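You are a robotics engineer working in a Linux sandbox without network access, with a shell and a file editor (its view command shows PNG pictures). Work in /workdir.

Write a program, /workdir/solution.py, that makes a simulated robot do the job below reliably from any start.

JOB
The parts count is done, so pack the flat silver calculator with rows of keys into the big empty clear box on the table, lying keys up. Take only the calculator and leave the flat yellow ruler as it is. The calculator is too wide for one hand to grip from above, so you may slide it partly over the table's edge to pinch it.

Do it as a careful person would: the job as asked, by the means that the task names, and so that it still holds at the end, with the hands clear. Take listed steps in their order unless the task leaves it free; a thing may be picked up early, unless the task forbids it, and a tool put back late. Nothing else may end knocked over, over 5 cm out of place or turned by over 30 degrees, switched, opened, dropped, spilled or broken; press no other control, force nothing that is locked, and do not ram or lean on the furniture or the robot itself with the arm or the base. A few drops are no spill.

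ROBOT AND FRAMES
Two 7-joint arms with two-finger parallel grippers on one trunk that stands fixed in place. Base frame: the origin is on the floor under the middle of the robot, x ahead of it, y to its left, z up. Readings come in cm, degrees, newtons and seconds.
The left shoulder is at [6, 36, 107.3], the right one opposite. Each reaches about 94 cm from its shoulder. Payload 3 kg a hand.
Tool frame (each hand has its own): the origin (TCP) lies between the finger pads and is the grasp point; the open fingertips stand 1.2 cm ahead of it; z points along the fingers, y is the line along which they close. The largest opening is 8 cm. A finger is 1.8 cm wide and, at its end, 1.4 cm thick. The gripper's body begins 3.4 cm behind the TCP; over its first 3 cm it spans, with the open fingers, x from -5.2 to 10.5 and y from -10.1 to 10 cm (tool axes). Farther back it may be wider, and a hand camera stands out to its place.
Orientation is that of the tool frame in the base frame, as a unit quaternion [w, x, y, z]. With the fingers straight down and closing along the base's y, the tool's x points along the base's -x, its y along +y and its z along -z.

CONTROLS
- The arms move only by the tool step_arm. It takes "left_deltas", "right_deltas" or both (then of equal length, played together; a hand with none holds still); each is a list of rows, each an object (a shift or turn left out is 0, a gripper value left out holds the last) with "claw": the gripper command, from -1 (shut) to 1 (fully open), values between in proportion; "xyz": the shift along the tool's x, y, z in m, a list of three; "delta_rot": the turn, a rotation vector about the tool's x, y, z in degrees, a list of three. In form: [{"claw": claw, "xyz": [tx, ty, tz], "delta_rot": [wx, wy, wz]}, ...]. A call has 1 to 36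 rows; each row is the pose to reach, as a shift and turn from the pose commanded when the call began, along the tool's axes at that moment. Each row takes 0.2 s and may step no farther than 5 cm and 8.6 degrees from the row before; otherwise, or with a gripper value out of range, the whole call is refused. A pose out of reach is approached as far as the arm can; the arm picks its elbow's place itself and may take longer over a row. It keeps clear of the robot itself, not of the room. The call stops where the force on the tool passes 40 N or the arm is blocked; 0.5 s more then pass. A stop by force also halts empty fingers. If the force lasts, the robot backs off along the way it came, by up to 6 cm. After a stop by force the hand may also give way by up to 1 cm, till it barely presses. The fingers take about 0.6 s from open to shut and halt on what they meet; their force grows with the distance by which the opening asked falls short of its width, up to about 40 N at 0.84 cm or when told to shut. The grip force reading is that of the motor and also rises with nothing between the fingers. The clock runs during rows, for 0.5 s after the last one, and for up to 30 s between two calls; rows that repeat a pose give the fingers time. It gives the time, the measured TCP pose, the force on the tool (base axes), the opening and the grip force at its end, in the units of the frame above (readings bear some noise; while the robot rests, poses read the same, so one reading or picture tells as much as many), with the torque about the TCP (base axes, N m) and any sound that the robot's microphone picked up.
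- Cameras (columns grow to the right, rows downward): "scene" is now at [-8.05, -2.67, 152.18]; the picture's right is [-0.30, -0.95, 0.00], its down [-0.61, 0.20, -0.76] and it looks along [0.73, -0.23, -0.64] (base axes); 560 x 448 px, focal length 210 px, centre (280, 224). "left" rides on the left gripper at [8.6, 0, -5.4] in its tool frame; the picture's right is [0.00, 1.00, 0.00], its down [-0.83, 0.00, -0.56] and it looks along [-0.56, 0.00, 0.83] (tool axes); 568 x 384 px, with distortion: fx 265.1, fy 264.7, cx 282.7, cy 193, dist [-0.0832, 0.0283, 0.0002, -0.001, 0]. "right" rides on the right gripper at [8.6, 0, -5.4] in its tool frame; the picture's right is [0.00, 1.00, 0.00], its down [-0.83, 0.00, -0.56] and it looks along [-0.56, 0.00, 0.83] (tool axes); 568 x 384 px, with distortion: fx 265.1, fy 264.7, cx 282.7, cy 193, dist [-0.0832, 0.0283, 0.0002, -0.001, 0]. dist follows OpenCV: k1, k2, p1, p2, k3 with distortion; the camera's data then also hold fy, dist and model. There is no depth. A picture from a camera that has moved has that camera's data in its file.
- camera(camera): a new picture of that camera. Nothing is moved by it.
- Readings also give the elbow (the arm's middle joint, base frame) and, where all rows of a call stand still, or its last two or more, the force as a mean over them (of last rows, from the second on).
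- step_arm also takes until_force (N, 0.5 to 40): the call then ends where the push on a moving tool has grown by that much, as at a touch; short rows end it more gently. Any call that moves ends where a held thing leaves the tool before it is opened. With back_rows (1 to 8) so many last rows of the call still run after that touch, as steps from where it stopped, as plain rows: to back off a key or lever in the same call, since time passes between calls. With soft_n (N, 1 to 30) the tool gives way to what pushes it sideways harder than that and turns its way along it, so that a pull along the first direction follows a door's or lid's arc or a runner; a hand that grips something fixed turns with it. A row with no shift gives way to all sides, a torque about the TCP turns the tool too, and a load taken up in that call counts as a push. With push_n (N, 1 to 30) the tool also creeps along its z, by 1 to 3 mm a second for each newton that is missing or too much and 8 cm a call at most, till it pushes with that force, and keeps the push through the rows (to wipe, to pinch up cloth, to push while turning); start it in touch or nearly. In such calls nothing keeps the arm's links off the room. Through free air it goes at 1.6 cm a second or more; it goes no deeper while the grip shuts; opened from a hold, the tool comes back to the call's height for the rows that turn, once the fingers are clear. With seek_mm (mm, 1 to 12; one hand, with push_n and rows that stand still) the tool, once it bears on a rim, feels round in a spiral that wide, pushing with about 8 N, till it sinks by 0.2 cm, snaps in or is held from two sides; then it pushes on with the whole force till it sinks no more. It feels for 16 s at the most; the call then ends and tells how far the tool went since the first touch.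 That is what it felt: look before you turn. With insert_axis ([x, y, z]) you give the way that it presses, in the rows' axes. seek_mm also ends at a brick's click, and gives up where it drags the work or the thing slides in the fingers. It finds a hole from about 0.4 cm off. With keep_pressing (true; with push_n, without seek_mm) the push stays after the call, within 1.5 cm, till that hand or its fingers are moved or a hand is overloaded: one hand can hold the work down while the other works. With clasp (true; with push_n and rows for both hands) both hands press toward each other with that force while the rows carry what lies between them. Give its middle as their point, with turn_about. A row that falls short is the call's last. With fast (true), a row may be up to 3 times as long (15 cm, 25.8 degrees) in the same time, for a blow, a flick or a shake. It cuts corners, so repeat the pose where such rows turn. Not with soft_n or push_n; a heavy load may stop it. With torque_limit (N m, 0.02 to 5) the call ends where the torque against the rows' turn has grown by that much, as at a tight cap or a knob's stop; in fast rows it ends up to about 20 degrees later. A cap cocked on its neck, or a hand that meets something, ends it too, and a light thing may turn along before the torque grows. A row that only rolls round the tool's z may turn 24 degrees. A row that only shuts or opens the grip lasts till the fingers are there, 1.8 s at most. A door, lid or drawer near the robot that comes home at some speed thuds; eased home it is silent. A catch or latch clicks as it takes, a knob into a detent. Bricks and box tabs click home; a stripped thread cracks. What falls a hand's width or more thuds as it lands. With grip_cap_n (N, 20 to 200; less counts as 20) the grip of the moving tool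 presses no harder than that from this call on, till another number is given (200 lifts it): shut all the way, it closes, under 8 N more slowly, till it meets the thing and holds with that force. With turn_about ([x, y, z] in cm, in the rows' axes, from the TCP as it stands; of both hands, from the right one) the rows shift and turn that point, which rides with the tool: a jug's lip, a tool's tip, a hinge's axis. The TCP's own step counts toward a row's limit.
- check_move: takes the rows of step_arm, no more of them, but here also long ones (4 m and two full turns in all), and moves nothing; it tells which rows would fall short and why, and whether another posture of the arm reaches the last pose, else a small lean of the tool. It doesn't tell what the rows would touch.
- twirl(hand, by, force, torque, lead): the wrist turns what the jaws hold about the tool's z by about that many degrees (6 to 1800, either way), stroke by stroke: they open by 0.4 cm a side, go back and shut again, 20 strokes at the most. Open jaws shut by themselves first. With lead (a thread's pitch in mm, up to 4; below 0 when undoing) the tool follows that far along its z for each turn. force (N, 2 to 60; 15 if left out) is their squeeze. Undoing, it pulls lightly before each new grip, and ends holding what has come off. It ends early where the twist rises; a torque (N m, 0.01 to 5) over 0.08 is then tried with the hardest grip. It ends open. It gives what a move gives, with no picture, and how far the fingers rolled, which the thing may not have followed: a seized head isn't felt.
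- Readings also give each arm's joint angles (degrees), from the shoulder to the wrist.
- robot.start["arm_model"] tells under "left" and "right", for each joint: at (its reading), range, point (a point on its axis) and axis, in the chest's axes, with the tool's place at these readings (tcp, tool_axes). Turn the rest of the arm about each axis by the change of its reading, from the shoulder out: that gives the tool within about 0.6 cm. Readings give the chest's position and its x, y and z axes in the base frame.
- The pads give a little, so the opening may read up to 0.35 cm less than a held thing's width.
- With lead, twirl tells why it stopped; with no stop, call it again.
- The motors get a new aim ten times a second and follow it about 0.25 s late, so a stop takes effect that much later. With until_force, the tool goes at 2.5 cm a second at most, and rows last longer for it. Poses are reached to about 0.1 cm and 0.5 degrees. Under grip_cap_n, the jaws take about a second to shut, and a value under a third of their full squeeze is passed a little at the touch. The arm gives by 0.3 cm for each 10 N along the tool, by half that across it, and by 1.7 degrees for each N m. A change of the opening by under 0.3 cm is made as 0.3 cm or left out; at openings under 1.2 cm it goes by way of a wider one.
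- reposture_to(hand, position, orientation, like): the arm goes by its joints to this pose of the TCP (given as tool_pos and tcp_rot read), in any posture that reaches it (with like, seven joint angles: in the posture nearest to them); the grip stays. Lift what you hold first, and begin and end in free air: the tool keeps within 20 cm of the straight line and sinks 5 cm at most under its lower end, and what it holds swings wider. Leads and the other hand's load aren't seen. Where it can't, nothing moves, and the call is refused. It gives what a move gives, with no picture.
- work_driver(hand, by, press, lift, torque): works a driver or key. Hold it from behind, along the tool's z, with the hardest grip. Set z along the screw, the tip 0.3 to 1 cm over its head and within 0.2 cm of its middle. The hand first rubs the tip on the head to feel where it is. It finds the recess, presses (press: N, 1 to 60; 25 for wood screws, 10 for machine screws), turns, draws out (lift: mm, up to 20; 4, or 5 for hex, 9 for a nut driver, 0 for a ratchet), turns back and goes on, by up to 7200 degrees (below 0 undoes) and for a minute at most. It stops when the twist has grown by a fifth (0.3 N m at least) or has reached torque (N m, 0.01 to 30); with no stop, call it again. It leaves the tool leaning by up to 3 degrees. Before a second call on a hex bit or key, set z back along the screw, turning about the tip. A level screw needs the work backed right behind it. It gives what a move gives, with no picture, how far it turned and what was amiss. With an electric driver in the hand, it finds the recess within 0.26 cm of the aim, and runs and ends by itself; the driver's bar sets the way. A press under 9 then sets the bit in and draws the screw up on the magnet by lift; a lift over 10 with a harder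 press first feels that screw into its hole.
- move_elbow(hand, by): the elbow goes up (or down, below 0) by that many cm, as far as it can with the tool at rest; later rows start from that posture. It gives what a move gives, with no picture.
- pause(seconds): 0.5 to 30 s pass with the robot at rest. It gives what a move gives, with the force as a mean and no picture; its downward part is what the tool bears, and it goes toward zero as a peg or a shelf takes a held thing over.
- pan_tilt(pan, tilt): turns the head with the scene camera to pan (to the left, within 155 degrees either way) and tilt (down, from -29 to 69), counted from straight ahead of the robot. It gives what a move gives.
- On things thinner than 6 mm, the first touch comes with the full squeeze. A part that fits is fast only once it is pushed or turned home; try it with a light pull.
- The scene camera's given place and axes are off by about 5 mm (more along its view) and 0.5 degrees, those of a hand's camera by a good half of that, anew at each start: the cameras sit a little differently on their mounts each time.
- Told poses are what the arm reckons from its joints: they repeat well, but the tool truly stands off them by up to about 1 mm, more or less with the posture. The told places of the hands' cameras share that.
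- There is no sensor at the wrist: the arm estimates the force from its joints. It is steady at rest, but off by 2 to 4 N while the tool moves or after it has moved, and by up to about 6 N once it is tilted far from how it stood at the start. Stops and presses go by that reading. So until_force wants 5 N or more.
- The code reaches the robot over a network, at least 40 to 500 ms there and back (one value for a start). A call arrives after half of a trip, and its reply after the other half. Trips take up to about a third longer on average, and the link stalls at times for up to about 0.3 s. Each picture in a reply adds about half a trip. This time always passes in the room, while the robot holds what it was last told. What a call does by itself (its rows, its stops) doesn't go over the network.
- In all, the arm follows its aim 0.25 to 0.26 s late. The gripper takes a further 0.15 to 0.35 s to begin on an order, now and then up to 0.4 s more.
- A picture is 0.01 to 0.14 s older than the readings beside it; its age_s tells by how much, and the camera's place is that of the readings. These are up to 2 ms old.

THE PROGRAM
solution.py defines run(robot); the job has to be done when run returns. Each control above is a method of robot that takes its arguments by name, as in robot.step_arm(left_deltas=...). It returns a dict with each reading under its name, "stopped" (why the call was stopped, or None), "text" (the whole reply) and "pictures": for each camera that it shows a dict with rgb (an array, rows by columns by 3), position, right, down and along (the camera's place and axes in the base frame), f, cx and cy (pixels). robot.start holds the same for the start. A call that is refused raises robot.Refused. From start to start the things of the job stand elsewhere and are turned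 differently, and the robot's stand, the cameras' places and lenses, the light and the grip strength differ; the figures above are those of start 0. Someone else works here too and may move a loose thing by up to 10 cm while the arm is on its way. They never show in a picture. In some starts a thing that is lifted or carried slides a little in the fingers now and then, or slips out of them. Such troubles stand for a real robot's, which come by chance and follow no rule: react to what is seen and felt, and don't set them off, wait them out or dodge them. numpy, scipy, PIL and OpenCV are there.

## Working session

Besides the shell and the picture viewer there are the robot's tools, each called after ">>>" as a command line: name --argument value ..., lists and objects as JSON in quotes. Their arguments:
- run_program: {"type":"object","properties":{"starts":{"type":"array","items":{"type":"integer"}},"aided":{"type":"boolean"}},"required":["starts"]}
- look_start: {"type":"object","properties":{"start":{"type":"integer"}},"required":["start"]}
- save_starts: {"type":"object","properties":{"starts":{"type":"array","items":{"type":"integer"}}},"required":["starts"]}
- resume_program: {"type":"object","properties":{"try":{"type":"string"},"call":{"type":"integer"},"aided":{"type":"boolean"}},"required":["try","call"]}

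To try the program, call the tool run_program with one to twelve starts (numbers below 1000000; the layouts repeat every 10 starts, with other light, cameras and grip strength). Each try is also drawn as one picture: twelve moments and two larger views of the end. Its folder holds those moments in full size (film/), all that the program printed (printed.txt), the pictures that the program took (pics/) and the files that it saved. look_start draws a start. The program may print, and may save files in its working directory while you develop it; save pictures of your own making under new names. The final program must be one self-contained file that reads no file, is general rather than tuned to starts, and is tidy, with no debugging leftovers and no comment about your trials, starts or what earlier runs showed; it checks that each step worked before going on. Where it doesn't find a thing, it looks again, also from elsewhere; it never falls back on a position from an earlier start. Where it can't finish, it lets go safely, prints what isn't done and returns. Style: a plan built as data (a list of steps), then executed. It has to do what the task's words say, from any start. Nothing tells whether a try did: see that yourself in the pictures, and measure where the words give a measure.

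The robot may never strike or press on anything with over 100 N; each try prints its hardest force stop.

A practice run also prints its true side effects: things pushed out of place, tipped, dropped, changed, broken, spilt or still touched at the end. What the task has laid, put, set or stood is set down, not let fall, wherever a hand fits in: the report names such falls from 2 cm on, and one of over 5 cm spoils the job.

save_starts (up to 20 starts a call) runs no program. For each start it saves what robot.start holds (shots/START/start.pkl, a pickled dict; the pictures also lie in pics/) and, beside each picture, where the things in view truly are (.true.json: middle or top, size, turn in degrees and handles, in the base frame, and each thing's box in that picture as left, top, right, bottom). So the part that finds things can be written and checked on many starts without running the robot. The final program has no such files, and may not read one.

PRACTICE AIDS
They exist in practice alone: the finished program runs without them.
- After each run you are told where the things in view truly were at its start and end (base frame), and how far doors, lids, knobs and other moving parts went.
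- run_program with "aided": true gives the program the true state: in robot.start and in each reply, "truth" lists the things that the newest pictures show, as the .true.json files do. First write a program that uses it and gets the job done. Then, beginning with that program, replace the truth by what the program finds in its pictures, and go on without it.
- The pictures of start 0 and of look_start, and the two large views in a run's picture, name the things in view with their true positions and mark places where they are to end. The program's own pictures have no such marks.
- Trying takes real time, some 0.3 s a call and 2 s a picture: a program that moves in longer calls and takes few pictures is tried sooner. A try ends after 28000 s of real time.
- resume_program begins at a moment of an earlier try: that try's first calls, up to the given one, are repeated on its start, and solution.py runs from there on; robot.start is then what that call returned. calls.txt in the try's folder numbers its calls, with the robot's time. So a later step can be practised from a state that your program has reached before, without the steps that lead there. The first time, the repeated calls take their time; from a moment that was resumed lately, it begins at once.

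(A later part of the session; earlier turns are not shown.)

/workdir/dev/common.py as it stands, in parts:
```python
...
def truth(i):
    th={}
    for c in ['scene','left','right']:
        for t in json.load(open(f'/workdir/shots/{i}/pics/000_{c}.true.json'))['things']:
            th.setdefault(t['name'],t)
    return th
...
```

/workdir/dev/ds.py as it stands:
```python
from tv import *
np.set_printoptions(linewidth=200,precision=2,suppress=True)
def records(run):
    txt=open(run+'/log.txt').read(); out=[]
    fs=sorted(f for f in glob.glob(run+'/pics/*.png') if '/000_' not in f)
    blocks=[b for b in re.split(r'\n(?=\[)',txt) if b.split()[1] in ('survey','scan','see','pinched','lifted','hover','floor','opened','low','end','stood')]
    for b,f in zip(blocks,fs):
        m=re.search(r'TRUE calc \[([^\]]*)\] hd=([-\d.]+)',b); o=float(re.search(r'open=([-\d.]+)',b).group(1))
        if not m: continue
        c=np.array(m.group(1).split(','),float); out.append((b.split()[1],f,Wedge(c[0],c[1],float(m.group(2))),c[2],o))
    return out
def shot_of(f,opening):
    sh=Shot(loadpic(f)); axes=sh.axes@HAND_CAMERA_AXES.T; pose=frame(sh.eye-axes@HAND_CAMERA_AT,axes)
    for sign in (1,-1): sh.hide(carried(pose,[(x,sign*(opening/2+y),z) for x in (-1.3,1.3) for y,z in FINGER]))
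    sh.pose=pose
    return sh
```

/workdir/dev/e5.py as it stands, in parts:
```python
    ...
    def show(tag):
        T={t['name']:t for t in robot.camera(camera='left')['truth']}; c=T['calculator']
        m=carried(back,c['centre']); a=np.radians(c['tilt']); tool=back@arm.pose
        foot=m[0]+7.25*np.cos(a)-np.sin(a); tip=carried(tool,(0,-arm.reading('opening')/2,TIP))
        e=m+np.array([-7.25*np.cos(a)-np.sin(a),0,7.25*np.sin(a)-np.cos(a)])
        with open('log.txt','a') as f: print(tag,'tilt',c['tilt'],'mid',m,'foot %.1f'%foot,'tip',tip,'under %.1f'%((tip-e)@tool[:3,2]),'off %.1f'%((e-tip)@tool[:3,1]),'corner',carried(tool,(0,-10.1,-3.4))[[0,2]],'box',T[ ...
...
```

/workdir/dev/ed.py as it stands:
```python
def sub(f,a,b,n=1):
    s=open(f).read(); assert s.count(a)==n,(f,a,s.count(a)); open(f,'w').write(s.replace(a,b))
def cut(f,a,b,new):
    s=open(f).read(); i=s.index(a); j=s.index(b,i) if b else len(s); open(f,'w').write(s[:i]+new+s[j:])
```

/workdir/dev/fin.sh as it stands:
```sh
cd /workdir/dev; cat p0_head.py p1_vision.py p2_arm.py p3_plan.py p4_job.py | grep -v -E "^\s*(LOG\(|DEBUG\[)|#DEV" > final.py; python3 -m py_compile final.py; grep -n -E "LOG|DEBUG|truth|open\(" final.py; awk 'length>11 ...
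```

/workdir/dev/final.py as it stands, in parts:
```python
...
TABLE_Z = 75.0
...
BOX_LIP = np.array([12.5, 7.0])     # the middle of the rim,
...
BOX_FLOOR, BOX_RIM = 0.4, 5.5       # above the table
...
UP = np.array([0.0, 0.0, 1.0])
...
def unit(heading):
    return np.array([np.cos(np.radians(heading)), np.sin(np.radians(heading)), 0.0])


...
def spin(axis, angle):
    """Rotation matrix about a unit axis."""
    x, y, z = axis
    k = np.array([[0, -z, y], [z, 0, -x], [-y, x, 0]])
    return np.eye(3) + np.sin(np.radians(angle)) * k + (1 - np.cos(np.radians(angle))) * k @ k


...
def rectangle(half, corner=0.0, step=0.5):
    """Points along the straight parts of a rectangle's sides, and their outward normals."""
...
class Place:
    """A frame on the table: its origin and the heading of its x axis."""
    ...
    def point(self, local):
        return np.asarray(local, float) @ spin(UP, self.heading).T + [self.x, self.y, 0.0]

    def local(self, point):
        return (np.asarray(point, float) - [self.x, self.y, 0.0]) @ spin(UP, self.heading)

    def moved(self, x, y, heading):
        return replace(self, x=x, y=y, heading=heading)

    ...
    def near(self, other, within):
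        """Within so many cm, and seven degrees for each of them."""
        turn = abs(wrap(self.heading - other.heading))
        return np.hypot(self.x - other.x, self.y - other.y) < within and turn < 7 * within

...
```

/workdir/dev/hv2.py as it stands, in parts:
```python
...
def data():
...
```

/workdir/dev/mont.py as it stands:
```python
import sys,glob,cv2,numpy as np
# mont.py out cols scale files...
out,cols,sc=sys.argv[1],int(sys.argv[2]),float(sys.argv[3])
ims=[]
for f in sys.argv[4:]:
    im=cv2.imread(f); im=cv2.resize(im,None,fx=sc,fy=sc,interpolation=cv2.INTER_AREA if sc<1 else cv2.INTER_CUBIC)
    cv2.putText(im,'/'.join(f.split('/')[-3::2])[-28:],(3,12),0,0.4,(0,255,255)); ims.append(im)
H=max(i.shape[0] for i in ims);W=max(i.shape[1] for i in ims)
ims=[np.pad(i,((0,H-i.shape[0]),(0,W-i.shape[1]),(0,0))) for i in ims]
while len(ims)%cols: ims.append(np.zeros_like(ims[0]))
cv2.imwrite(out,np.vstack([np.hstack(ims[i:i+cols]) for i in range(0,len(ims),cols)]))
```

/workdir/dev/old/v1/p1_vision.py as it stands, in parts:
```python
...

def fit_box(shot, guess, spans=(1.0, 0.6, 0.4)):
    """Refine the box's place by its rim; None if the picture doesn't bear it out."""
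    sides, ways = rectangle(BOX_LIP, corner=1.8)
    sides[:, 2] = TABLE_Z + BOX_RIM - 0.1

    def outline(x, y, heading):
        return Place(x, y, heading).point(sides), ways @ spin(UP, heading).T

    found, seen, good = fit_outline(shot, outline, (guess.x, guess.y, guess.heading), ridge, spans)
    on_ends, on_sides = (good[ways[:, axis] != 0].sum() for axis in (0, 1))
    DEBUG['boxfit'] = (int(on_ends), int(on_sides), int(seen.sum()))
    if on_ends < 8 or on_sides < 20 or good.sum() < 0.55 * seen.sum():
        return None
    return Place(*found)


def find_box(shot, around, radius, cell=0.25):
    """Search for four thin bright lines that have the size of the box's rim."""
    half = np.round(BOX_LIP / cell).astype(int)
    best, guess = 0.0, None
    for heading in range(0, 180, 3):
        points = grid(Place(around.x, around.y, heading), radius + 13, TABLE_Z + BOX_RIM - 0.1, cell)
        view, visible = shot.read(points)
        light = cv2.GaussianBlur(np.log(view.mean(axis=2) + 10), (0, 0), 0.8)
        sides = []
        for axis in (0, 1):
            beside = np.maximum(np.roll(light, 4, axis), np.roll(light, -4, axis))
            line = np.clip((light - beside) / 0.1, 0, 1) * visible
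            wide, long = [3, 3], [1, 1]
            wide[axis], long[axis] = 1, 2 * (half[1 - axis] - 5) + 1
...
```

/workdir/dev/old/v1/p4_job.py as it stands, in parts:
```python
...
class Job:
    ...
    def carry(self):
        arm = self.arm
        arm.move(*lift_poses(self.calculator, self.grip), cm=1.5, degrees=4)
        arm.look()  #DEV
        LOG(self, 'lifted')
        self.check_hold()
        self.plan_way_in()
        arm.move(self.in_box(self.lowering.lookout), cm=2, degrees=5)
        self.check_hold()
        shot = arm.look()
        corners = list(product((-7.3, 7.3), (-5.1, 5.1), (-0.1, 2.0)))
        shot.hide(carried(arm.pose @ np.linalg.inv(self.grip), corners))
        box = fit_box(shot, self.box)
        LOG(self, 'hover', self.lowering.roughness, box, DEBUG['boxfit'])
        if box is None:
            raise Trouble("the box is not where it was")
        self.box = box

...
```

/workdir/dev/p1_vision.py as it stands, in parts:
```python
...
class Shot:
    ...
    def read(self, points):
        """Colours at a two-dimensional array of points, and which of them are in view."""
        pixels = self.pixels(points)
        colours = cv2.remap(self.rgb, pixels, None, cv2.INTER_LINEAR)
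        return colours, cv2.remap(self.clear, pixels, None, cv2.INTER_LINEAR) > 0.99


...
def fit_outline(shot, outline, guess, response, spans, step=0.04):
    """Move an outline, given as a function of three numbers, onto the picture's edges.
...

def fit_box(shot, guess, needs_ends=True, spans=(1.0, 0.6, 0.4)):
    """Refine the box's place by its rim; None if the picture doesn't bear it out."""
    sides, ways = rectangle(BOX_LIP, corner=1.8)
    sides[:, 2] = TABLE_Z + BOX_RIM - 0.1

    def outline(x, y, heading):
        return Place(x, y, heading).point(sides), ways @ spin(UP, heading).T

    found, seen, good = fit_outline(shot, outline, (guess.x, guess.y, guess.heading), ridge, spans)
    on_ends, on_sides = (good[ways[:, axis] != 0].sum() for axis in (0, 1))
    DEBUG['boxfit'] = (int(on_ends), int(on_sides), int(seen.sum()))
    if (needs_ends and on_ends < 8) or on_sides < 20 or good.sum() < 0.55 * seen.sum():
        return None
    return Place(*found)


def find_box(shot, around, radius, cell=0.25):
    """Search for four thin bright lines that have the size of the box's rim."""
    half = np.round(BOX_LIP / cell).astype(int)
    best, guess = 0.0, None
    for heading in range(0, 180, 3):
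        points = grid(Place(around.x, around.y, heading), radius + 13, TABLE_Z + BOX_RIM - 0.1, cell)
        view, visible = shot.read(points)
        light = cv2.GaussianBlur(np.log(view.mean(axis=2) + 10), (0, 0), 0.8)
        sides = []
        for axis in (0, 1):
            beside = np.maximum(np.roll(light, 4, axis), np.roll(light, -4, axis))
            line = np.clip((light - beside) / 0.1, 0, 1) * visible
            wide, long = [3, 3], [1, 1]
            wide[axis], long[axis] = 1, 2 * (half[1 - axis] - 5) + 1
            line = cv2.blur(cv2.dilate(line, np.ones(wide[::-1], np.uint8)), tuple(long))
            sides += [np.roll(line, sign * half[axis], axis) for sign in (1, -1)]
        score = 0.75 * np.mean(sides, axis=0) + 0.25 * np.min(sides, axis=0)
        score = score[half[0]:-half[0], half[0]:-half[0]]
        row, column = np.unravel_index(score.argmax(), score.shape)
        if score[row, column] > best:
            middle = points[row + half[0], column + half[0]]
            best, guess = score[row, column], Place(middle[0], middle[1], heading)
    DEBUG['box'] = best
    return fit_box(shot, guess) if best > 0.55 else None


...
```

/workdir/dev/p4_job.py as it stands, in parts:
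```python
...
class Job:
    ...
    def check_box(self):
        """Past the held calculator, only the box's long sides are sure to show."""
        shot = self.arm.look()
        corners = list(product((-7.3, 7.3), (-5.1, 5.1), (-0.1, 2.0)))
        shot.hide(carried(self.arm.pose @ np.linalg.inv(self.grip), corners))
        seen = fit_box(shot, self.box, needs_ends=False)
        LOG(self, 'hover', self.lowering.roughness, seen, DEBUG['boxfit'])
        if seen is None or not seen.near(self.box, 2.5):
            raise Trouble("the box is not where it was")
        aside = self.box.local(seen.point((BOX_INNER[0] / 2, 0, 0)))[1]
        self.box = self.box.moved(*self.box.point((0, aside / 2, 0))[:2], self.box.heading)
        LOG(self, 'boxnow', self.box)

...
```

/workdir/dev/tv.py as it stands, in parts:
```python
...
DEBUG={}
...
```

```bash
cd /workdir/dev; python3 - <<'E'
from ed import *
cut('p1_vision.py',"def fit_box(","def find_box",'''def fit_box(shot, guess, spans=(1.0, 0.6, 0.4)):
    """Refine the box's place by its rim; None if the picture doesn't bear it out.

    Each side has to stand out as a bright line wherever the ground behind it is dark enough to tell.
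    """
    sides, ways = rectangle(BOX_LIP, corner=1.8)
    sides[:, 2] = TABLE_Z + BOX_RIM - 0.1

    def outline(x, y, heading):
        return Place(x, y, heading).point(sides), ways @ spin(UP, heading).T

    found, _, _ = fit_outline(shot, outline, (guess.x, guess.y, guess.heading), ridge, spans)
    points, normals = outline(*found)
    offsets = np.array([-1.2, -0.4, -0.2, 0, 0.2, 0.4, 1.2])
    colours, visible = shot.read(points[:, None] + offsets[:, None] * normals[:, None])
    light, seen = np.log(colours.mean(axis=2) + 10), visible.all(axis=1)
    line, ground = light[:, 1:-1].max(axis=1), light[:, [0, -1]].max(axis=1)
    if not seen.any():
        return None
    telling = seen & (ground < np.median(line[seen]) - 0.2)
    for way, least in (((1, 0, 0), 0), ((-1, 0, 0), 0), ((0, 1, 0), 8), ((0, -1, 0), 8)):
        side = telling & (ways == way).all(axis=1)
        DEBUG['boxfit'] = way, int((line > ground + 0.12)[side].sum()), int(side.sum())
        if (line > ground + 0.12)[side].sum() < max(least, 0.7 * side.sum() - 3):
            return None
    return Place(*found)


''')
sub('p4_job.py',"fit_box(shot, self.box, needs_ends=False)","fit_box(shot, self.box)")
E
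cat > hv.py <<'E'
from hv2 import *
random.seed(1); ok=bad=fp=n=0; E=[]; P=[]
for f,sh,box in data():
        for i in range(4):
            gs=box.moved(box.x+random.gauss(0,.35),box.y+random.gauss(0,.35),box.heading+random.gauss(0,.35))
            s=fit_box(sh,gs)
            if s and s.near(gs,2.5):
                ok+=1; a=gs.local(s.point((5.85,0,0)))[1]; E.append(box.local(gs.point((5.85,a/2,0)))[1])
            else: bad+=1; print('miss',f,DEBUG['boxfit'])
        for i in range(6):
            d=random.uniform(3,10)*unit(random.uniform(0,360)); gs=box.moved(box.x+d[0],box.y+d[1],box.heading+random.uniform(-10,10))
            s=fit_box(sh,gs); n+=1
            if s and s.near(gs,2.5): fp+=1; P.append(box.local(gs.point((0,0,0)))[:2].round().astype(int).tolist())
print(ok,bad,'moved passed',fp,'of',n,np.std(E),np.abs(E).max(),P[:25])
E
python3 hv.py | tail -12
cat > bs.py <<'E'
# box fit on the overview pictures of all runs, from the true place
from ds import *
n=bad=0
for run in sorted(glob.glob('/workdir/runs/02[2-8]*')+glob.glob('/workdir/runs/03[5-9]*')):
    fs=sorted(f for f in glob.glob(run+'/pics/*.png') if '/000_' not in f and 'scene' not in f)
    if len(fs)<6: continue
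    lay=int(run.split('start')[1])%10; t=truth(lay)['clear box']; box=Place(*t['top'][:2],t['yaw'])
    for f in (fs[0],fs[-1]):
        if '028_start114' in f and f==fs[-1]: continue
        sh=shot_of(f,8); s=fit_box(sh,box); n+=1
        if not s or not s.near(box,1.8): bad+=1; print(f,s,DEBUG['boxfit'])
print(n,bad)
E
python3 bs.py | tail -12
```

```text
miss /workdir/runs/024_start73/pics/037_left.png ((0, -1, 0), 6, 6)
miss /workdir/runs/024_start73/pics/037_left.png ((0, -1, 0), 6, 6)
miss /workdir/runs/024_start73/pics/037_left.png ((0, -1, 0), 6, 6)
miss /workdir/runs/024_start73/pics/037_left.png ((0, -1, 0), 6, 6)
miss /workdir/runs/025_start80/pics/079_right.png ((1, 0, 0), 2, 12)
miss /workdir/runs/026_start80/pics/036_right.png ((1, 0, 0), 2, 12)
miss /workdir/runs/035_start123/pics/038_left.png ((0, -1, 0), 6, 6)
miss /workdir/runs/035_start123/pics/038_left.png ((0, -1, 0), 6, 6)
miss /workdir/runs/035_start123/pics/038_left.png ((0, -1, 0), 6, 6)
miss /workdir/runs/035_start123/pics/038_left.png ((0, -1, 0), 6, 6)
miss /workdir/runs/036_start139/pics/038_left.png ((1, 0, 0), 0, 12)
228 16 moved passed 17 of 366 0.23069021855878127 0.656557871882796 [[-3, 0], [4, 1], [3, 2], [4, 1], [5, -1], [6, 0], [7, -1], [7, 0], [4, -1], [3, -1], [5, -1], [7, 2], [3, 0], [6, 1], [5, -1], [4, 2], [4, -1]]
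/workdir/runs/022_start55/pics/055_right.png None ((1, 0, 0), 0, 21)
/workdir/runs/025_start80/pics/086_right.png None ((0, -1, 0), 1, 12)
/workdir/runs/025_start83/pics/154_left.png None ((0, 1, 0), 0, 0)
/workdir/runs/025_start84/pics/004_right.png None ((-1, 0, 0), 7, 18)
/workdir/runs/025_start84/pics/091_left.png None ((0, -1, 0), 4, 16)
/workdir/runs/025_start88/pics/139_left.png None ((0, -1, 0), 43, 43)
/workdir/runs/026_start84/pics/108_left.png None ((1, 0, 0), 0, 18)
/workdir/runs/027_start101/pics/055_right.png None ((-1, 0, 0), 0, 21)
/workdir/runs/035_start122/pics/004_right.png None ((0, -1, 0), 0, 0)
121 9
```

```bash
cd /workdir/dev; python3 - <<'E'
from ed import *
cut('p1_vision.py',"def fit_box(","def find_box",'''RIM_LINE, RIM_WAYS = rectangle(BOX_LIP, corner=1.8)
RIM_Z = TABLE_Z + BOX_RIM - 0.1
RIM_SPANS = (1.0, 0.6, 0.4)


def rim_outline(x, y, heading):
    return Place(x, y, heading).point(RIM_LINE + RIM_Z * UP), RIM_WAYS @ spin(UP, heading).T


def fit_box(shot, guess):
    """Refine the box's place by its rim; None if the picture doesn't bear it out."""
    found, seen, good = fit_outline(shot, rim_outline, (guess.x, guess.y, guess.heading), ridge, RIM_SPANS)
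    on_ends, on_sides = (good[RIM_WAYS[:, axis] != 0].sum() for axis in (0, 1))
    DEBUG['boxfit'] = (int(on_ends), int(on_sides), int(seen.sum()))
    if on_ends < 8 or on_sides < 20 or good.sum() < 0.55 * seen.sum():
        return None
    return Place(*found)


def fit_box_sides(shot, guess):
    """The same from close by, where only the long sides are sure to stand out as bright lines."""
    found, _, _ = fit_outline(shot, rim_outline, (guess.x, guess.y, guess.heading), ridge, RIM_SPANS)
    points, normals = rim_outline(*found)
    offsets = np.array([-1.2, -0.4, -0.2, 0, 0.2, 0.4, 1.2])
    colours, visible = shot.read(points[:, None] + offsets[:, None] * normals[:, None])
    light, seen = np.log(colours.mean(axis=2) + 10), visible.all(axis=1) & (RIM_WAYS[:, 1] != 0)
    bright = light[:, 1:-1].max(axis=1) > light[:, [0, -1]].max(axis=1) + 0.15
    DEBUG['boxfit'] = int(bright[seen].sum()), int(seen.sum())
    return Place(*found) if bright[seen].sum() >= max(15, 0.6 * seen.sum()) else None


''')
sub('p1_vision.py',"radius + 13, TABLE_Z + BOX_RIM - 0.1, cell)","radius + 13, RIM_Z, cell)")
sub('p4_job.py',"seen = fit_box(shot, self.box)","seen = fit_box_sides(shot, self.box)")
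sub('p4_job.py','''        """Past the held calculator, only the box's long sides are sure to show."""
''','')
E
sed -i 's/fit_box(sh,gs)/fit_box_sides(sh,gs)/; s/ok+=1;/ok+=1; R.append(DEBUG["boxfit"][0]\/DEBUG["boxfit"][1]);/; s/^random.seed(1);/R=[]; random.seed(1);/' hv.py; echo 'print(np.sort(R)[:24])' >> hv.py; python3 hv.py | tail -12; python3 bs.py | tail -6
```

```text
miss /workdir/runs/017_start57/pics/037_right.png (32, 55)
miss /workdir/runs/017_start57/pics/037_right.png (32, 55)
miss /workdir/runs/017_start57/pics/037_right.png (32, 55)
miss /workdir/runs/017_start57/pics/037_right.png (32, 55)
240 4 moved passed 47 of 366 0.22864906969149582 0.656557871882796 [[-3, 0], [-4, 1], [-5, 0], [-4, 0], [-2, 4], [4, 1], [-7, 2], [3, 2], [4, 1], [5, -1], [6, 0], [4, 0], [4, 1], [-5, 1], [10, 0], [7, -1], [-4, -2], [7, 0], [4, -1], [-8, 0], [3, -1], [5, -1], [-6, 0], [-6, 0], [5, 1]]
[0.78 0.78 0.78 0.78 0.81 0.81 0.81 0.81 0.85 0.85 0.85 0.85 0.89 0.94 0.94 0.94 0.94 0.94 0.94 0.94 0.94 0.96 0.96 0.96]
/workdir/runs/022_start55/pics/055_right.png None (0, 84, 128)
/workdir/runs/025_start80/pics/086_right.png None (13, 25, 72)
/workdir/runs/025_start88/pics/139_left.png None (0, 0, 0)
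121 3
```

```bash
cd /workdir/dev; python3 - <<'E'
from ed import *
cut('p1_vision.py',"    bright = light[:, 1:-1]","def find_box",'''    line, ground = light[seen, 1:-1].max(axis=1), light[seen][:, [0, -1]].max(axis=1)
    standing_out, hidden = line > ground + 0.15, ground > np.max(line, initial=0) - 0.4
    DEBUG['boxfit'] = int(standing_out.sum()), int((standing_out | ~hidden).sum())
    return Place(*found) if standing_out.sum() >= max(20, 0.7 * (standing_out | ~hidden).sum()) else None


''')
E
python3 hv.py | tail -8
python3 - <<'E'
import os; os.chdir('/workdir/dev')
from ed import *
cut('p1_vision.py',"    line, ground = light[seen","def find_box",'''    bright = light[:, 1:-1].max(axis=1) > light[:, [0, -1]].max(axis=1) + 0.15
    DEBUG['boxfit'] = int(bright[seen].sum()), int(seen.sum())
    return Place(*found) if bright[seen].sum() >= max(15, 0.5 * seen.sum()) else None


''')
E
python3 hv.py | tail -8; python3 mont.py /tmp/a.png 1 1 /workdir/runs/017_start57/pics/037_right.png
```

```text
244 0 moved passed 47 of 366 0.22872359797960587 0.656557871882796 [[-3, 0], [-4, 1], [-5, 0], [-4, 0], [4, 1], [-7, 2], [3, 2], [4, 1], [5, -1], [6, 0], [4, 0], [4, 1], [-5, 1], [10, 0], [7, -1], [-4, -2], [7, 0], [4, -1], [8, 0], [3, -1], [5, -1], [-6, 0], [-6, 0], [7, 2], [5, 1]]
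[1. 1. 1. 1. 1. 1. 1. 1. 1. 1. 1. 1. 1. 1. 1. 1. 1. 1. 1. 1. 1. 1. 1. 1.]
244 0 moved passed 49 of 366 0.22872359797960587 0.656557871882796 [[-3, 0], [-4, 1], [-5, 0], [-4, 0], [-2, 4], [4, 1], [-7, 2], [3, 2], [4, 1], [5, -1], [6, 0], [4, 0], [4, 1], [-5, 1], [10, 0], [7, -1], [-4, -2], [7, 0], [4, -1], [-8, 0], [8, 0], [3, -1], [5, -1], [-6, 0], [-6, 0]]
[0.58 0.58 0.58 0.58 0.78 0.78 0.78 0.78 0.81 0.81 0.81 0.81 0.85 0.85 0.85 0.85 0.89 0.94 0.94 0.94 0.94 0.94 0.94 0.94]
```

View /tmp/a.png

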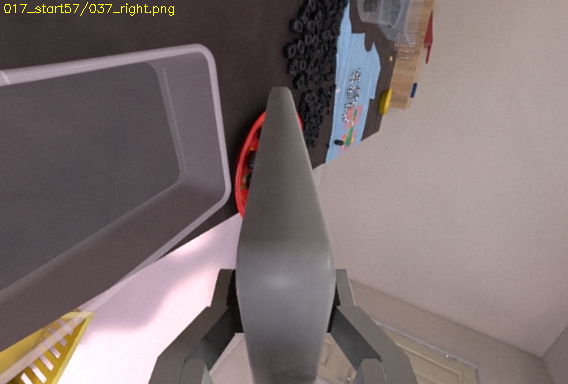

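```bash
cd /workdir/dev; python3 - <<'E'
from ed import *
cut('p1_vision.py',"    bright = light[:, 1:-1]","def find_box",'''    line, ground = light[:, 1:-1].max(axis=1), light[:, [0, -1]].max(axis=1)
    shown = seen & (line > ground + 0.15)
    DEBUG['boxfit'] = int(shown.sum()), int(shown.sum())
    if shown.sum() < 14:
        return None
    dark_ground = seen & (ground < np.median(line[shown]) - 0.2)
    DEBUG['boxfit'] = int(shown.sum()), int((shown | dark_ground).sum())
    return Place(*found) if shown.sum() > 0.75 * (shown | dark_ground).sum() else None


''')
E
python3 hv.py | tail -8; sh fin.sh; cp final.py ../solution.py
```

```text
244 0 moved passed 47 of 366 0.22872359797960587 0.656557871882796 [[-3, 0], [-4, 1], [-5, 0], [-4, 0], [-2, 4], [4, 1], [-7, 2], [3, 2], [4, 1], [5, -1], [6, 0], [4, 0], [4, 1], [-5, 1], [7, -1], [-4, -2], [7, 0], [7, -6], [4, -1], [-8, 0], [3, -1], [5, -1], [-6, 0], [-6, 0], [7, 2]]
[1. 1. 1. 1. 1. 1. 1. 1. 1. 1. 1. 1. 1. 1. 1. 1. 1. 1. 1. 1. 1. 1. 1. 1.]
1238 final.py
```

>>> run_program --starts '[140,141,142,143,144,145,146,147,148,149,154,164]'

```text
start 140: the program ran to its end; ended at 90 s after 37 calls; force stops 0; side effects: none; picture: runs/037_start140/film.png
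truly, at the start (base frame, cm): calculator middle [69.9, -4.1, 76.0], turned 57.0 degrees; clear box top [85.8, -11.7, 75.4], turned 45.0 degrees; ruler middle [115.5, 27.1, 75.1], turned -52.0 degrees; hand brush middle [76.0, 18.0, 78.9], turned 45.0 degrees
truly, at the end (base frame, cm): calculator middle [88.4, -8.9, 76.4], turned 134.0 degrees; clear box top [85.9, -11.7, 75.4], turned 45.0 degrees; ruler middle [115.5, 27.1, 75.1], turned -52.0 degrees; big clear box middle [85.9, -11.7, 77.7], turned 45.0 degrees; kitchen scale tare button middle [97.1, 0.2, 76.9], slid to -0.0 (shut 0.0, open 0.2); hand brush middle [76.0, 18.0, 78.9], turned 45.0 degrees; cord lock button middle [95.0, -30.2, 76.0], slid to -0.0 (shut 0.0, open 0.4); finished cord lock middle [94.5, -30.8, 76.0], turned 143.0 degrees; cord lock button middle [96.4, -28.5, 76.0], slid to -0.0 (shut 0.0, open 0.4); finished cord lock middle [97.1, -28.1, 76.0], turned -63.0 degrees; finished cord lock middle [93.2, -33.9, 76.0], turned 114.0 degrees; cord lock button middle [93.9, -33.5, 76.0], slid to -0.0 (shut 0.0, open 0.4); finished cord lock middle [96.7, -32.7, 76.0], turned 120.0 degrees; finished cord lock middle [99.0, -29.9, 76.0], turned 131.0 degrees; cord lock button middle [97.3, -32.3, 76.0], slid to -0.0 (shut 0.0, open 0.4); cord lock button middle [99.6, -29.4, 76.0], slid to -0.0 (shut 0.0, open 0.4)
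truly, parts that move: kitchen scale tare button slides from 0 (shut) to 2 (open) mm: -0 at the start, -0 to -0 on the way, -0 at the end; cord lock button slides from 0 (shut) to 4 (open) mm: -0 at the start, -0 to -0 on the way, -0 at the end
The calculator lies keys up in the box.

start 141: the program ran to its end; ended at 87 s after 37 calls; force stops 0; side effects: none; picture: runs/037_start141/film.png
truly, at the start (base frame, cm): calculator middle [59.0, 4.7, 76.0], turned 175.0 degrees; clear box top [80.8, -8.0, 75.4], turned 88.0 degrees; ruler middle [112.3, 44.6, 75.1], turned 128.0 degrees; finished cord lock middle [86.1, -33.8, 76.0], turned 114.0 degrees; finished cord lock middle [87.5, -30.8, 76.0], turned 143.0 degrees; hand brush middle [74.8, 23.9, 78.9], turned 45.0 degrees; cord lock button middle [88.1, -35.7, 76.0], slid to -0.0 (shut 0.0, open 0.4); finished cord lock middle [87.9, -36.5, 76.0], turned 171.0 degrees; cord lock button middle [89.3, -28.5, 76.0], slid to -0.0 (shut 0.0, open 0.4); finished cord lock middle [89.6, -32.7, 76.0], turned 120.0 degrees; finished cord lock middle [90.0, -28.1, 76.0], turned -63.0 degrees; big clear box middle [80.8, -8.0, 77.7], turned 88.0 degrees; finished cord lock middle [92.0, -29.9, 76.0], turned 131.0 degrees; red plate middle [91.9, -33.1, 76.1], turned -45.0 degrees; cord lock button middle [92.4, -33.9, 76.0], slid to -0.0 (shut 0.0, open 0.4); finished cord lock middle [92.8, -33.2, 76.0], turned -34.0 degrees
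truly, at the end (base frame, cm): calculator middle [80.9, -3.6, 76.4], turned 178.0 degrees; clear box top [80.8, -8.0, 75.4], turned 88.0 degrees; ruler middle [112.3, 44.6, 75.1], turned 128.0 degrees; big clear box middle [80.8, -8.0, 77.7], turned 88.0 degrees; cord lock button middle [89.3, -28.5, 76.0], slid to -0.0 (shut 0.0, open 0.4); cord lock button middle [87.9, -30.1, 76.0], slid to -0.0 (shut 0.0, open 0.4); finished cord lock middle [87.5, -30.8, 76.0], turned 143.0 degrees; finished cord lock middle [90.0, -28.1, 76.0], turned -63.0 degrees; kitchen scale tare button middle [95.9, 6.1, 76.9], slid to -0.0 (shut 0.0, open 0.2); hand brush middle [74.8, 23.9, 78.9], turned 45.0 degrees; finished cord lock middle [86.1, -33.8, 76.0], turned 114.0 degrees; cord lock button middle [86.9, -33.5, 76.0], slid to -0.0 (shut 0.0, open 0.4); finished cord lock middle [92.0, -29.9, 76.0], turned 131.0 degrees; finished cord lock middle [94.0, -27.4, 76.0], turned 57.0 degrees; cord lock button middle [92.6, -29.4, 76.0], slid to -0.0 (shut 0.0, open 0.4); finished cord lock middle [89.6, -32.7, 76.0], turned 120.0 degrees
truly, parts that move: cord lock button slides from 0 (shut) to 4 (open) mm: -0 at the start, -0 to -0 on the way, -0 at the end; kitchen scale tare button slides from 0 (shut) to 2 (open) mm: -0 at the start, -0 to -0 on the way, -0 at the end
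The calculator lies keys up in the box.

start 142: the program ran to its end; ended at 95 s after 38 calls; force stops 0; side effects: none; picture: runs/037_start142/film.png
truly, at the start (base frame, cm): calculator middle [49.6, 9.2, 76.0], turned 51.0 degrees; clear box top [72.1, -3.6, 75.4], turned 76.0 degrees; ruler middle [118.3, 37.5, 75.1], turned 159.0 degrees; hand brush middle [63.4, 28.5, 78.9], turned 45.0 degrees; finished cord lock middle [82.6, -30.3, 76.0], turned 114.0 degrees; finished cord lock middle [83.9, -27.2, 76.0], turned 143.0 degrees; big clear box middle [72.1, -3.6, 77.7], turned 76.0 degrees; cord lock button middle [85.8, -24.9, 76.0], slid to -0.0 (shut 0.0, open 0.4); cord lock button middle [84.5, -32.2, 76.0], slid to -0.0 (shut 0.0, open 0.4); finished cord lock middle [84.4, -33.0, 76.0], turned 171.0 degrees; finished cord lock middle [86.5, -24.6, 76.0], turned -63.0 degrees; finished cord lock middle [86.1, -29.1, 76.0], turned 120.0 degrees; finished cord lock middle [88.4, -26.4, 76.0], turned 131.0 degrees; red plate middle [88.4, -29.5, 76.1], turned -45.0 degrees; cord lock button middle [88.9, -30.4, 76.0], slid to -0.0 (shut 0.0, open 0.4); finished cord lock middle [89.3, -29.7, 76.0], turned -34.0 degrees
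truly, at the end (base frame, cm): calculator middle [73.0, 0.3, 76.4], turned 167.0 degrees; clear box top [72.2, -3.6, 75.4], turned 76.0 degrees; ruler middle [118.3, 37.5, 75.1], turned 159.0 degrees; big clear box middle [72.2, -3.6, 77.7], turned 76.0 degrees; hand brush middle [63.4, 28.5, 78.9], turned 45.0 degrees; kitchen scale tare button middle [84.6, 10.8, 76.9], slid to -0.0 (shut 0.0, open 0.2)
truly, parts that move: cord lock button slides from 0 (shut) to 4 (open) mm: -0 at the start, -0 to -0 on the way, -0 at the end; kitchen scale tare button slides from 0 (shut) to 2 (open) mm: -0 at the start, -0 to -0 on the way, -0 at the end
The calculator lies keys up in the box.

start 143: the program ran to its end; ended at 99 s after 38 calls; force stops 0; side effects: none; picture: runs/037_start143/film.png
truly, at the start (base frame, cm): calculator middle [54.4, 11.2, 76.0], turned -132.0 degrees; clear box top [76.7, -4.2, 75.4], turned -93.0 degrees; ruler middle [107.2, 33.9, 75.1], turned -62.0 degrees; big clear box middle [76.7, -4.2, 77.7], turned -93.0 degrees; hand brush middle [71.3, 27.7, 78.9], turned 45.0 degrees; finished cord lock middle [89.7, -30.3, 76.0], turned 114.0 degrees; finished cord lock middle [91.0, -27.3, 76.0], turned 143.0 degrees; cord lock button middle [92.8, -25.0, 76.0], slid to -0.0 (shut 0.0, open 0.4); finished cord lock middle [93.5, -24.6, 76.0], turned -63.0 degrees; finished cord lock middle [91.5, -33.0, 76.0], turned 171.0 degrees; finished cord lock middle [93.1, -29.2, 76.0], turned 120.0 degrees; finished cord lock middle [95.5, -26.4, 76.0], turned 131.0 degrees; red plate middle [95.5, -29.6, 76.1], turned -45.0 degrees; finished cord lock middle [97.5, -23.9, 76.0], turned 57.0 degrees; finished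 cord lock middle [96.4, -29.7, 76.0], turned -34.0 degrees
truly, at the end (base frame, cm): calculator middle [76.7, -8.3, 76.4], turned 178.0 degrees; clear box top [76.7, -4.5, 75.4], turned -93.0 degrees; ruler middle [107.2, 33.9, 75.1], turned -62.0 degrees; big clear box middle [76.7, -4.5, 77.7], turned -93.0 degrees; kitchen scale tare button middle [92.4, 10.0, 76.9], slid to -0.0 (shut 0.0, open 0.2); hand brush middle [71.3, 27.7, 78.9], turned 45.0 degrees
truly, parts that move: cord lock button slides from 0 (shut) to 4 (open) mm: -0 at the start, -0 to -0 on the way, -0 at the end; kitchen scale tare button slides from 0 (shut) to 2 (open) mm: -0 at the start, -0 to -0 on the way, -0 at the end
The calculator lies keys up in the box.

start 144: the program ran to its end; ended at 125 s after 52 calls; force stops 0; side effects: none; picture: runs/037_start144/film.png
truly, at the start (base frame, cm): calculator middle [64.8, 5.7, 76.0], turned -134.0 degrees; clear box top [86.3, 4.2, 75.4], turned -132.0 degrees; ruler middle [130.0, 40.7, 75.1], turned 128.0 degrees; hand brush middle [78.1, 34.2, 78.9], turned 45.0 degrees
truly, at the end (base frame, cm): calculator middle [90.4, 7.9, 76.4], turned -42.0 degrees; clear box top [87.1, 4.9, 75.4], turned -131.0 degrees; ruler middle [130.0, 40.7, 75.1], turned 128.0 degrees
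truly, parts that move: kitchen scale tare button slides from 0 (shut) to 2 (open) mm: -0 at the start, -0 to -0 on the way, -0 at the end; cord lock button slides from 0 (shut) to 4 (open) mm: -0 at the start, -0 to -0 on the way, -0 at the end
Could not put two fingertips on the calculator: the calculator is not where it was expected.
Could not see the calculator lie keys up in the box: it is not to be seen there.
The calculator lies keys up in the box.

start 145: the program ran to its end; ended at 81 s after 37 calls; force stops 0; side effects: none; picture: runs/037_start145/film.png
truly, at the start (base frame, cm): calculator middle [61.0, -1.4, 76.0], turned -126.0 degrees; clear box top [80.0, -13.5, 75.4], turned 51.0 degrees; ruler middle [111.4, 33.1, 75.1], turned -29.0 degrees; hand brush middle [74.8, 17.2, 78.9], turned 45.0 degrees
truly, at the end (base frame, cm): calculator middle [82.8, -9.9, 76.4], turned -39.0 degrees; clear box top [80.0, -13.4, 75.4], turned 51.0 degrees; ruler middle [111.4, 33.1, 75.1], turned -29.0 degrees; big clear box middle [80.0, -13.4, 77.7], turned 51.0 degrees; finished cord lock middle [87.5, -30.8, 76.0], turned 143.0 degrees; cord lock button middle [87.9, -30.1, 76.0], slid to -0.0 (shut 0.0, open 0.4); cord lock button middle [89.3, -28.5, 76.0], slid to -0.0 (shut 0.0, open 0.4); finished cord lock middle [90.0, -28.1, 76.0], turned -63.0 degrees; finished cord lock middle [86.1, -33.8, 76.0], turned 114.0 degrees; cord lock button middle [86.9, -33.5, 76.0], slid to -0.0 (shut 0.0, open 0.4); finished cord lock middle [89.6, -32.7, 76.0], turned 120.0 degrees; cord lock button middle [90.3, -32.3, 76.0], slid to -0.0 (shut 0.0, open 0.4); finished cord lock middle [92.0, -29.9, 76.0], turned 131.0 degrees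; hand brush middle [74.8, 17.2, 78.9], turned 45.0 degrees; cord lock button middle [92.6, -29.4, 76.0], slid to -0.0 (shut 0.0, open 0.4); cord lock button middle [88.1, -35.7, 76.0], slid to -0.0 (shut 0.0, open 0.4)
truly, parts that move: kitchen scale tare button slides from 0 (shut) to 2 (open) mm: -0 at the start, -0 to -0 on the way, -0 at the end; cord lock button slides from 0 (shut) to 4 (open) mm: -0 at the start, -0 to -0 on the way, -0 at the end
The calculator lies keys up in the box.

start 146: the program ran to its end; ended at 110 s after 40 calls; force stops 0; side effects: none; picture: runs/037_start146/film.png
truly, at the start (base frame, cm): calculator middle [71.0, 10.5, 76.0], turned -18.0 degrees; clear box top [83.7, -5.6, 75.4], turned 65.0 degrees; ruler middle [122.8, 47.1, 75.1], turned 148.0 degrees; big clear box middle [83.7, -5.6, 77.7], turned 65.0 degrees; hand brush middle [89.2, 38.4, 78.9], turned 45.0 degrees
truly, at the end (base frame, cm): calculator middle [85.6, -1.4, 76.4], turned 155.0 degrees; clear box top [83.8, -5.4, 75.4], turned 65.0 degrees; ruler middle [122.8, 47.1, 75.1], turned 148.0 degrees; big clear box middle [83.8, -5.4, 77.7], turned 65.0 degrees; finished cord lock middle [94.5, -23.7, 76.0], turned 143.0 degrees; cord lock button middle [95.0, -23.0, 76.0], slid to -0.0 (shut 0.0, open 0.4); cord lock button middle [96.4, -21.4, 76.0], slid to -0.0 (shut 0.0, open 0.4); finished cord lock middle [97.1, -21.0, 76.0], turned -63.0 degrees; finished cord lock middle [93.2, -26.7, 76.0], turned 114.0 degrees; cord lock button middle [93.9, -26.4, 76.0], slid to -0.0 (shut 0.0, open 0.4); finished cord lock middle [96.7, -25.6, 76.0], turned 120.0 degrees; cord lock button middle [97.3, -25.2, 76.0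], slid to -0.0 (shut 0.0, open 0.4)
truly, parts that move: cord lock button slides from 0 (shut) to 4 (open) mm: -0 at the start, -0 to -0 on the way, -0 at the end; kitchen scale tare button slides from 0 (shut) to 2 (open) mm: -0 at the start, -0 to -0 on the way, -0 at the end
The calculator lies keys up in the box.

start 147: the program ran to its end; ended at 92 s after 39 calls; force stops 0; side effects: none; picture: runs/037_start147/film.png
truly, at the start (base frame, cm): calculator middle [57.8, 11.4, 76.0], turned -9.0 degrees; clear box top [78.5, -5.1, 75.4], turned 148.0 degrees; ruler middle [125.0, 25.5, 75.1], turned -61.0 degrees; hand brush middle [78.2, 27.2, 78.9], turned 45.0 degrees; big clear box middle [78.5, -5.1, 77.7], turned 148.0 degrees
truly, at the end (base frame, cm): calculator middle [82.6, -7.3, 76.4], turned 58.0 degrees; clear box top [78.6, -5.3, 75.4], turned 148.0 degrees; ruler middle [125.0, 25.5, 75.1], turned -61.0 degrees; big clear box middle [78.6, -5.3, 77.7], turned 148.0 degrees
truly, parts that move: kitchen scale tare button slides from 0 (shut) to 2 (open) mm: -0 at the start, -0 to -0 on the way, -0 at the end
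The calculator lies keys up in the box.

start 148: the program ran to its end; ended at 84 s after 38 calls; force stops 0; side effects: none; picture: runs/037_start148/film.png
truly, at the start (base frame, cm): calculator middle [55.8, 3.9, 76.0], turned -110.0 degrees; clear box top [83.1, -4.6, 75.4], turned 154.0 degrees; ruler middle [124.7, 28.4, 75.1], turned 139.0 degrees; hand brush middle [84.4, 26.4, 78.9], turned 45.0 degrees; finished cord lock middle [89.7, -37.4, 76.0], turned 114.0 degrees; big clear box middle [83.1, -4.6, 77.7], turned 154.0 degrees; finished cord lock middle [91.0, -34.3, 76.0], turned 143.0 degrees
truly, at the end (base frame, cm): calculator middle [87.5, -6.4, 76.4], turned -116.0 degrees; clear box top [83.4, -4.6, 75.4], turned 154.0 degrees; ruler middle [124.7, 28.4, 75.1], turned 139.0 degrees; big clear box middle [83.4, -4.6, 77.7], turned 154.0 degrees
truly, parts that move: kitchen scale tare button slides from 0 (shut) to 2 (open) mm: -0 at the start, -0 to -0 on the way, -0 at the end; cord lock button slides from 0 (shut) to 4 (open) mm: -0 at the start, -0 to -0 on the way, -0 at the end
The calculator lies keys up in the box.

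start 149: the program ran to its end; ended at 95 s after 38 calls; force stops 0; side effects: none; picture: runs/037_start149/film.png
truly, at the start (base frame, cm): calculator middle [56.9, 16.0, 76.0], turned -180.0 degrees; clear box top [82.7, 3.3, 75.4], turned 59.0 degrees; ruler middle [110.2, 47.9, 75.1], turned 128.0 degrees; finished cord lock middle [83.9, -27.3, 76.0], turned 143.0 degrees; cord lock button middle [84.4, -26.6, 76.0], slid to -0.0 (shut 0.0, open 0.4); cord lock button middle [85.8, -25.0, 76.0], slid to -0.0 (shut 0.0, open 0.4); finished cord lock middle [82.6, -30.3, 76.0], turned 114.0 degrees; finished cord lock middle [86.5, -24.6, 76.0], turned -63.0 degrees; cord lock button middle [83.3, -30.0, 76.0], slid to -0.0 (shut 0.0, open 0.4); finished cord lock middle [86.0, -29.2, 76.0], turned 120.0 degrees; cord lock button middle [86.7, -28.8, 76.0], slid to -0.0 (shut 0.0, open 0.4); cord lock button middle [84.5, -32.2, 76.0], slid to -0.0 (shut 0.0, open 0.4); finished cord lock middle [88.4, -26.4, 76.0], turned 131.0 degrees; finished cord lock middle [84.4, -33.0, 76.0], turned 171.0 degrees; finished cord lock middle [90.5, -23.9, 76.0], turned 57.0 degrees; big clear box middle [82.7, 3.3, 77.7], turned 59.0 degrees
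truly, at the end (base frame, cm): calculator middle [84.6, 7.3, 76.4], turned 148.0 degrees; clear box top [82.7, 3.3, 75.4], turned 59.0 degrees; ruler middle [110.2, 47.9, 75.1], turned 128.0 degrees; big clear box middle [82.7, 3.3, 77.7], turned 59.0 degrees; bottle cap middle [106.1, 0.0, 94.0], turned -45.0 degrees; green drinking bottle middle [106.1, 0.0, 84.9], turned -45.0 degrees; cord lock button middle [85.8, -25.0, 76.0], slid to -0.0 (shut 0.0, open 0.4); finished cord lock middle [86.5, -24.6, 76.0], turned -63.0 degrees; cord lock button middle [84.4, -26.6, 76.0], slid to -0.0 (shut 0.0, open 0.4)
truly, parts that move: cord lock button slides from 0 (shut) to 4 (open) mm: -0 at the start, -0 to -0 on the way, -0 at the end; kitchen scale tare button slides from 0 (shut) to 2 (open) mm: -0 at the start, -0 to -0 on the way, -0 at the end
The calculator lies keys up in the box.

start 154: the program ran to its end; ended at 87 s after 40 calls; force stops 0; side effects: none; picture: runs/037_start154/film.png
truly, at the start (base frame, cm): calculator middle [64.8, 5.7, 76.0], turned -134.0 degrees; clear box top [86.3, 4.2, 75.4], turned -132.0 degrees; ruler middle [130.0, 40.7, 75.1], turned 128.0 degrees; hand brush middle [78.1, 34.2, 78.9], turned 45.0 degrees; big clear box middle [86.3, 4.2, 77.7], turned -132.0 degrees; kitchen scale tare button middle [99.2, 16.5, 76.9], slid to -0.0 (shut 0.0, open 0.2); kitchen scale middle [101.4, 26.4, 75.9], turned -45.0 degrees
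truly, at the end (base frame, cm): calculator middle [89.3, 7.8, 76.4], turned 138.0 degrees; clear box top [86.5, 4.3, 75.4], turned -132.0 degrees; ruler middle [130.0, 40.7, 75.1], turned 128.0 degrees; big clear box middle [86.5, 4.3, 77.7], turned -132.0 degrees; kitchen scale tare button middle [99.2, 16.5, 76.9], slid to -0.0 (shut 0.0, open 0.2); hand brush middle [78.1, 34.2, 78.9], turned 45.0 degrees; cord lock button middle [92.8, -17.9, 76.0], slid to -0.0 (shut 0.0, open 0.4); finished cord lock middle [93.5, -17.5, 76.0], turned -63.0 degrees; cord lock button middle [91.5, -19.6, 76.0], slid to -0.0 (shut 0.0, open 0.4); finished cord lock middle [91.0, -20.2, 76.0], turned 143.0 degrees; finished cord lock middle [89.7, -23.2, 76.0], turned 114.0 degrees; cord lock button middle [90.4, -22.9, 76.0], slid to -0.0 (shut 0.0, open 0.4); finished cord lock middle [97.5, -16.8, 76.0], turned 57.0 degrees; finished cord lock middle [95.5, -19.3, 76.0], turned 131.0 degrees; cord lock button middle [96.1, -18.8, 76.0], slid to -0.0 (shut 0.0, open 0.4); finished cord lock middle [93.1, -22.1, 76.0], turned 120.0 degrees
truly, parts that move: kitchen scale tare button slides from 0 (shut) to 2 (open) mm: -0 at the start, -0 to -0 on the way, -0 at the end; cord lock button slides from 0 (shut) to 4 (open) mm: -0 at the start, -0 to -0 on the way, -0 at the end
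The calculator lies keys up in the box.

start 164: the program ran to its end; ended at 87 s after 38 calls; force stops 0; side effects: none; picture: runs/037_start164/film.png
truly, at the start (base frame, cm): calculator middle [64.8, 5.7, 76.0], turned -134.0 degrees; clear box top [86.3, 4.2, 75.4], turned -132.0 degrees; ruler middle [130.0, 40.7, 75.1], turned 128.0 degrees; hand brush middle [78.1, 34.3, 78.9], turned 45.0 degrees; finished cord lock middle [89.7, -23.2, 76.0], turned 114.0 degrees; finished cord lock middle [91.0, -20.1, 76.0], turned 143.0 degrees; finished cord lock middle [91.5, -25.9, 76.0], turned 171.0 degrees; cord lock button middle [92.8, -17.9, 76.0], slid to -0.0 (shut 0.0, open 0.4); finished cord lock middle [93.1, -22.0, 76.0], turned 120.0 degrees; finished cord lock middle [93.5, -17.5, 76.0], turned -63.0 degrees; finished cord lock middle [95.5, -19.3, 76.0], turned 131.0 degrees; red plate middle [95.5, -22.4, 76.1], turned -45.0 degrees; cord lock button middle [95.9, -23.3, 76.0], slid to -0.0 (shut 0.0, open 0.4); big clear box middle [86.3, 4.2, 77.7], turned -132.0 degrees; finished cord lock middle [96.4, -22.6, 76.0], turned -34.0 degrees
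truly, at the end (base frame, cm): calculator middle [89.4, 8.0, 76.4], turned 138.0 degrees; clear box top [86.6, 4.5, 75.4], turned -132.0 degrees; ruler middle [130.0, 40.7, 75.1], turned 128.0 degrees; big clear box middle [86.6, 4.5, 77.7], turned -132.0 degrees; kitchen scale tare button middle [99.2, 16.5, 76.9], slid to -0.0 (shut 0.0, open 0.2); hand brush middle [78.1, 34.3, 78.9], turned 45.0 degrees; cord lock button middle [92.8, -17.9, 76.0], slid to -0.0 (shut 0.0, open 0.4); finished cord lock middle [93.5, -17.5, 76.0], turned -63.0 degrees; cord lock button middle [91.5, -19.5, 76.0], slid to -0.0 (shut 0.0, open 0.4); finished cord lock middle [91.0, -20.1, 76.0], turned 143.0 degrees; finished cord lock middle [89.7, -23.2, 76.0], turned 114.0 degrees; cord lock button middle [90.4, -22.9, 76.0], slid to -0.0 (shut 0.0, open 0.4); finished cord lock middle [97.5, -16.8, 76.0], turned 57.0 degrees; finished cord lock middle [95.5, -19.3, 76.0], turned 131.0 degrees; cord lock button middle [96.1, -18.8, 76.0], slid to -0.0 (shut 0.0, open 0.4); finished cord lock middle [93.1, -22.0, 76.0], turned 120.0 degrees
truly, parts that move: cord lock button slides from 0 (shut) to 4 (open) mm: -0 at the start, -0 to -0 on the way, -0 at the end; kitchen scale tare button slides from 0 (shut) to 2 (open) mm: -0 at the start, -0 to -0 on the way, -0 at the end
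The calculator lies keys up in the box.
```

```bash
cd /workdir; fs=""; for s in 140 141 142 143 144 145 146 147 148 149 154 164; do f=$(ls runs/037_start$s/pics/*.png | sort | tail -1); fs="$fs $f"; done; f=$(ls runs/037_start144/pics/*.png | sort | tail -2 | head -1); python3 dev/mont.py /tmp/end.png 4 0.62 $fs $f; echo $f
```

```text
runs/037_start144/pics/065_left.png
```

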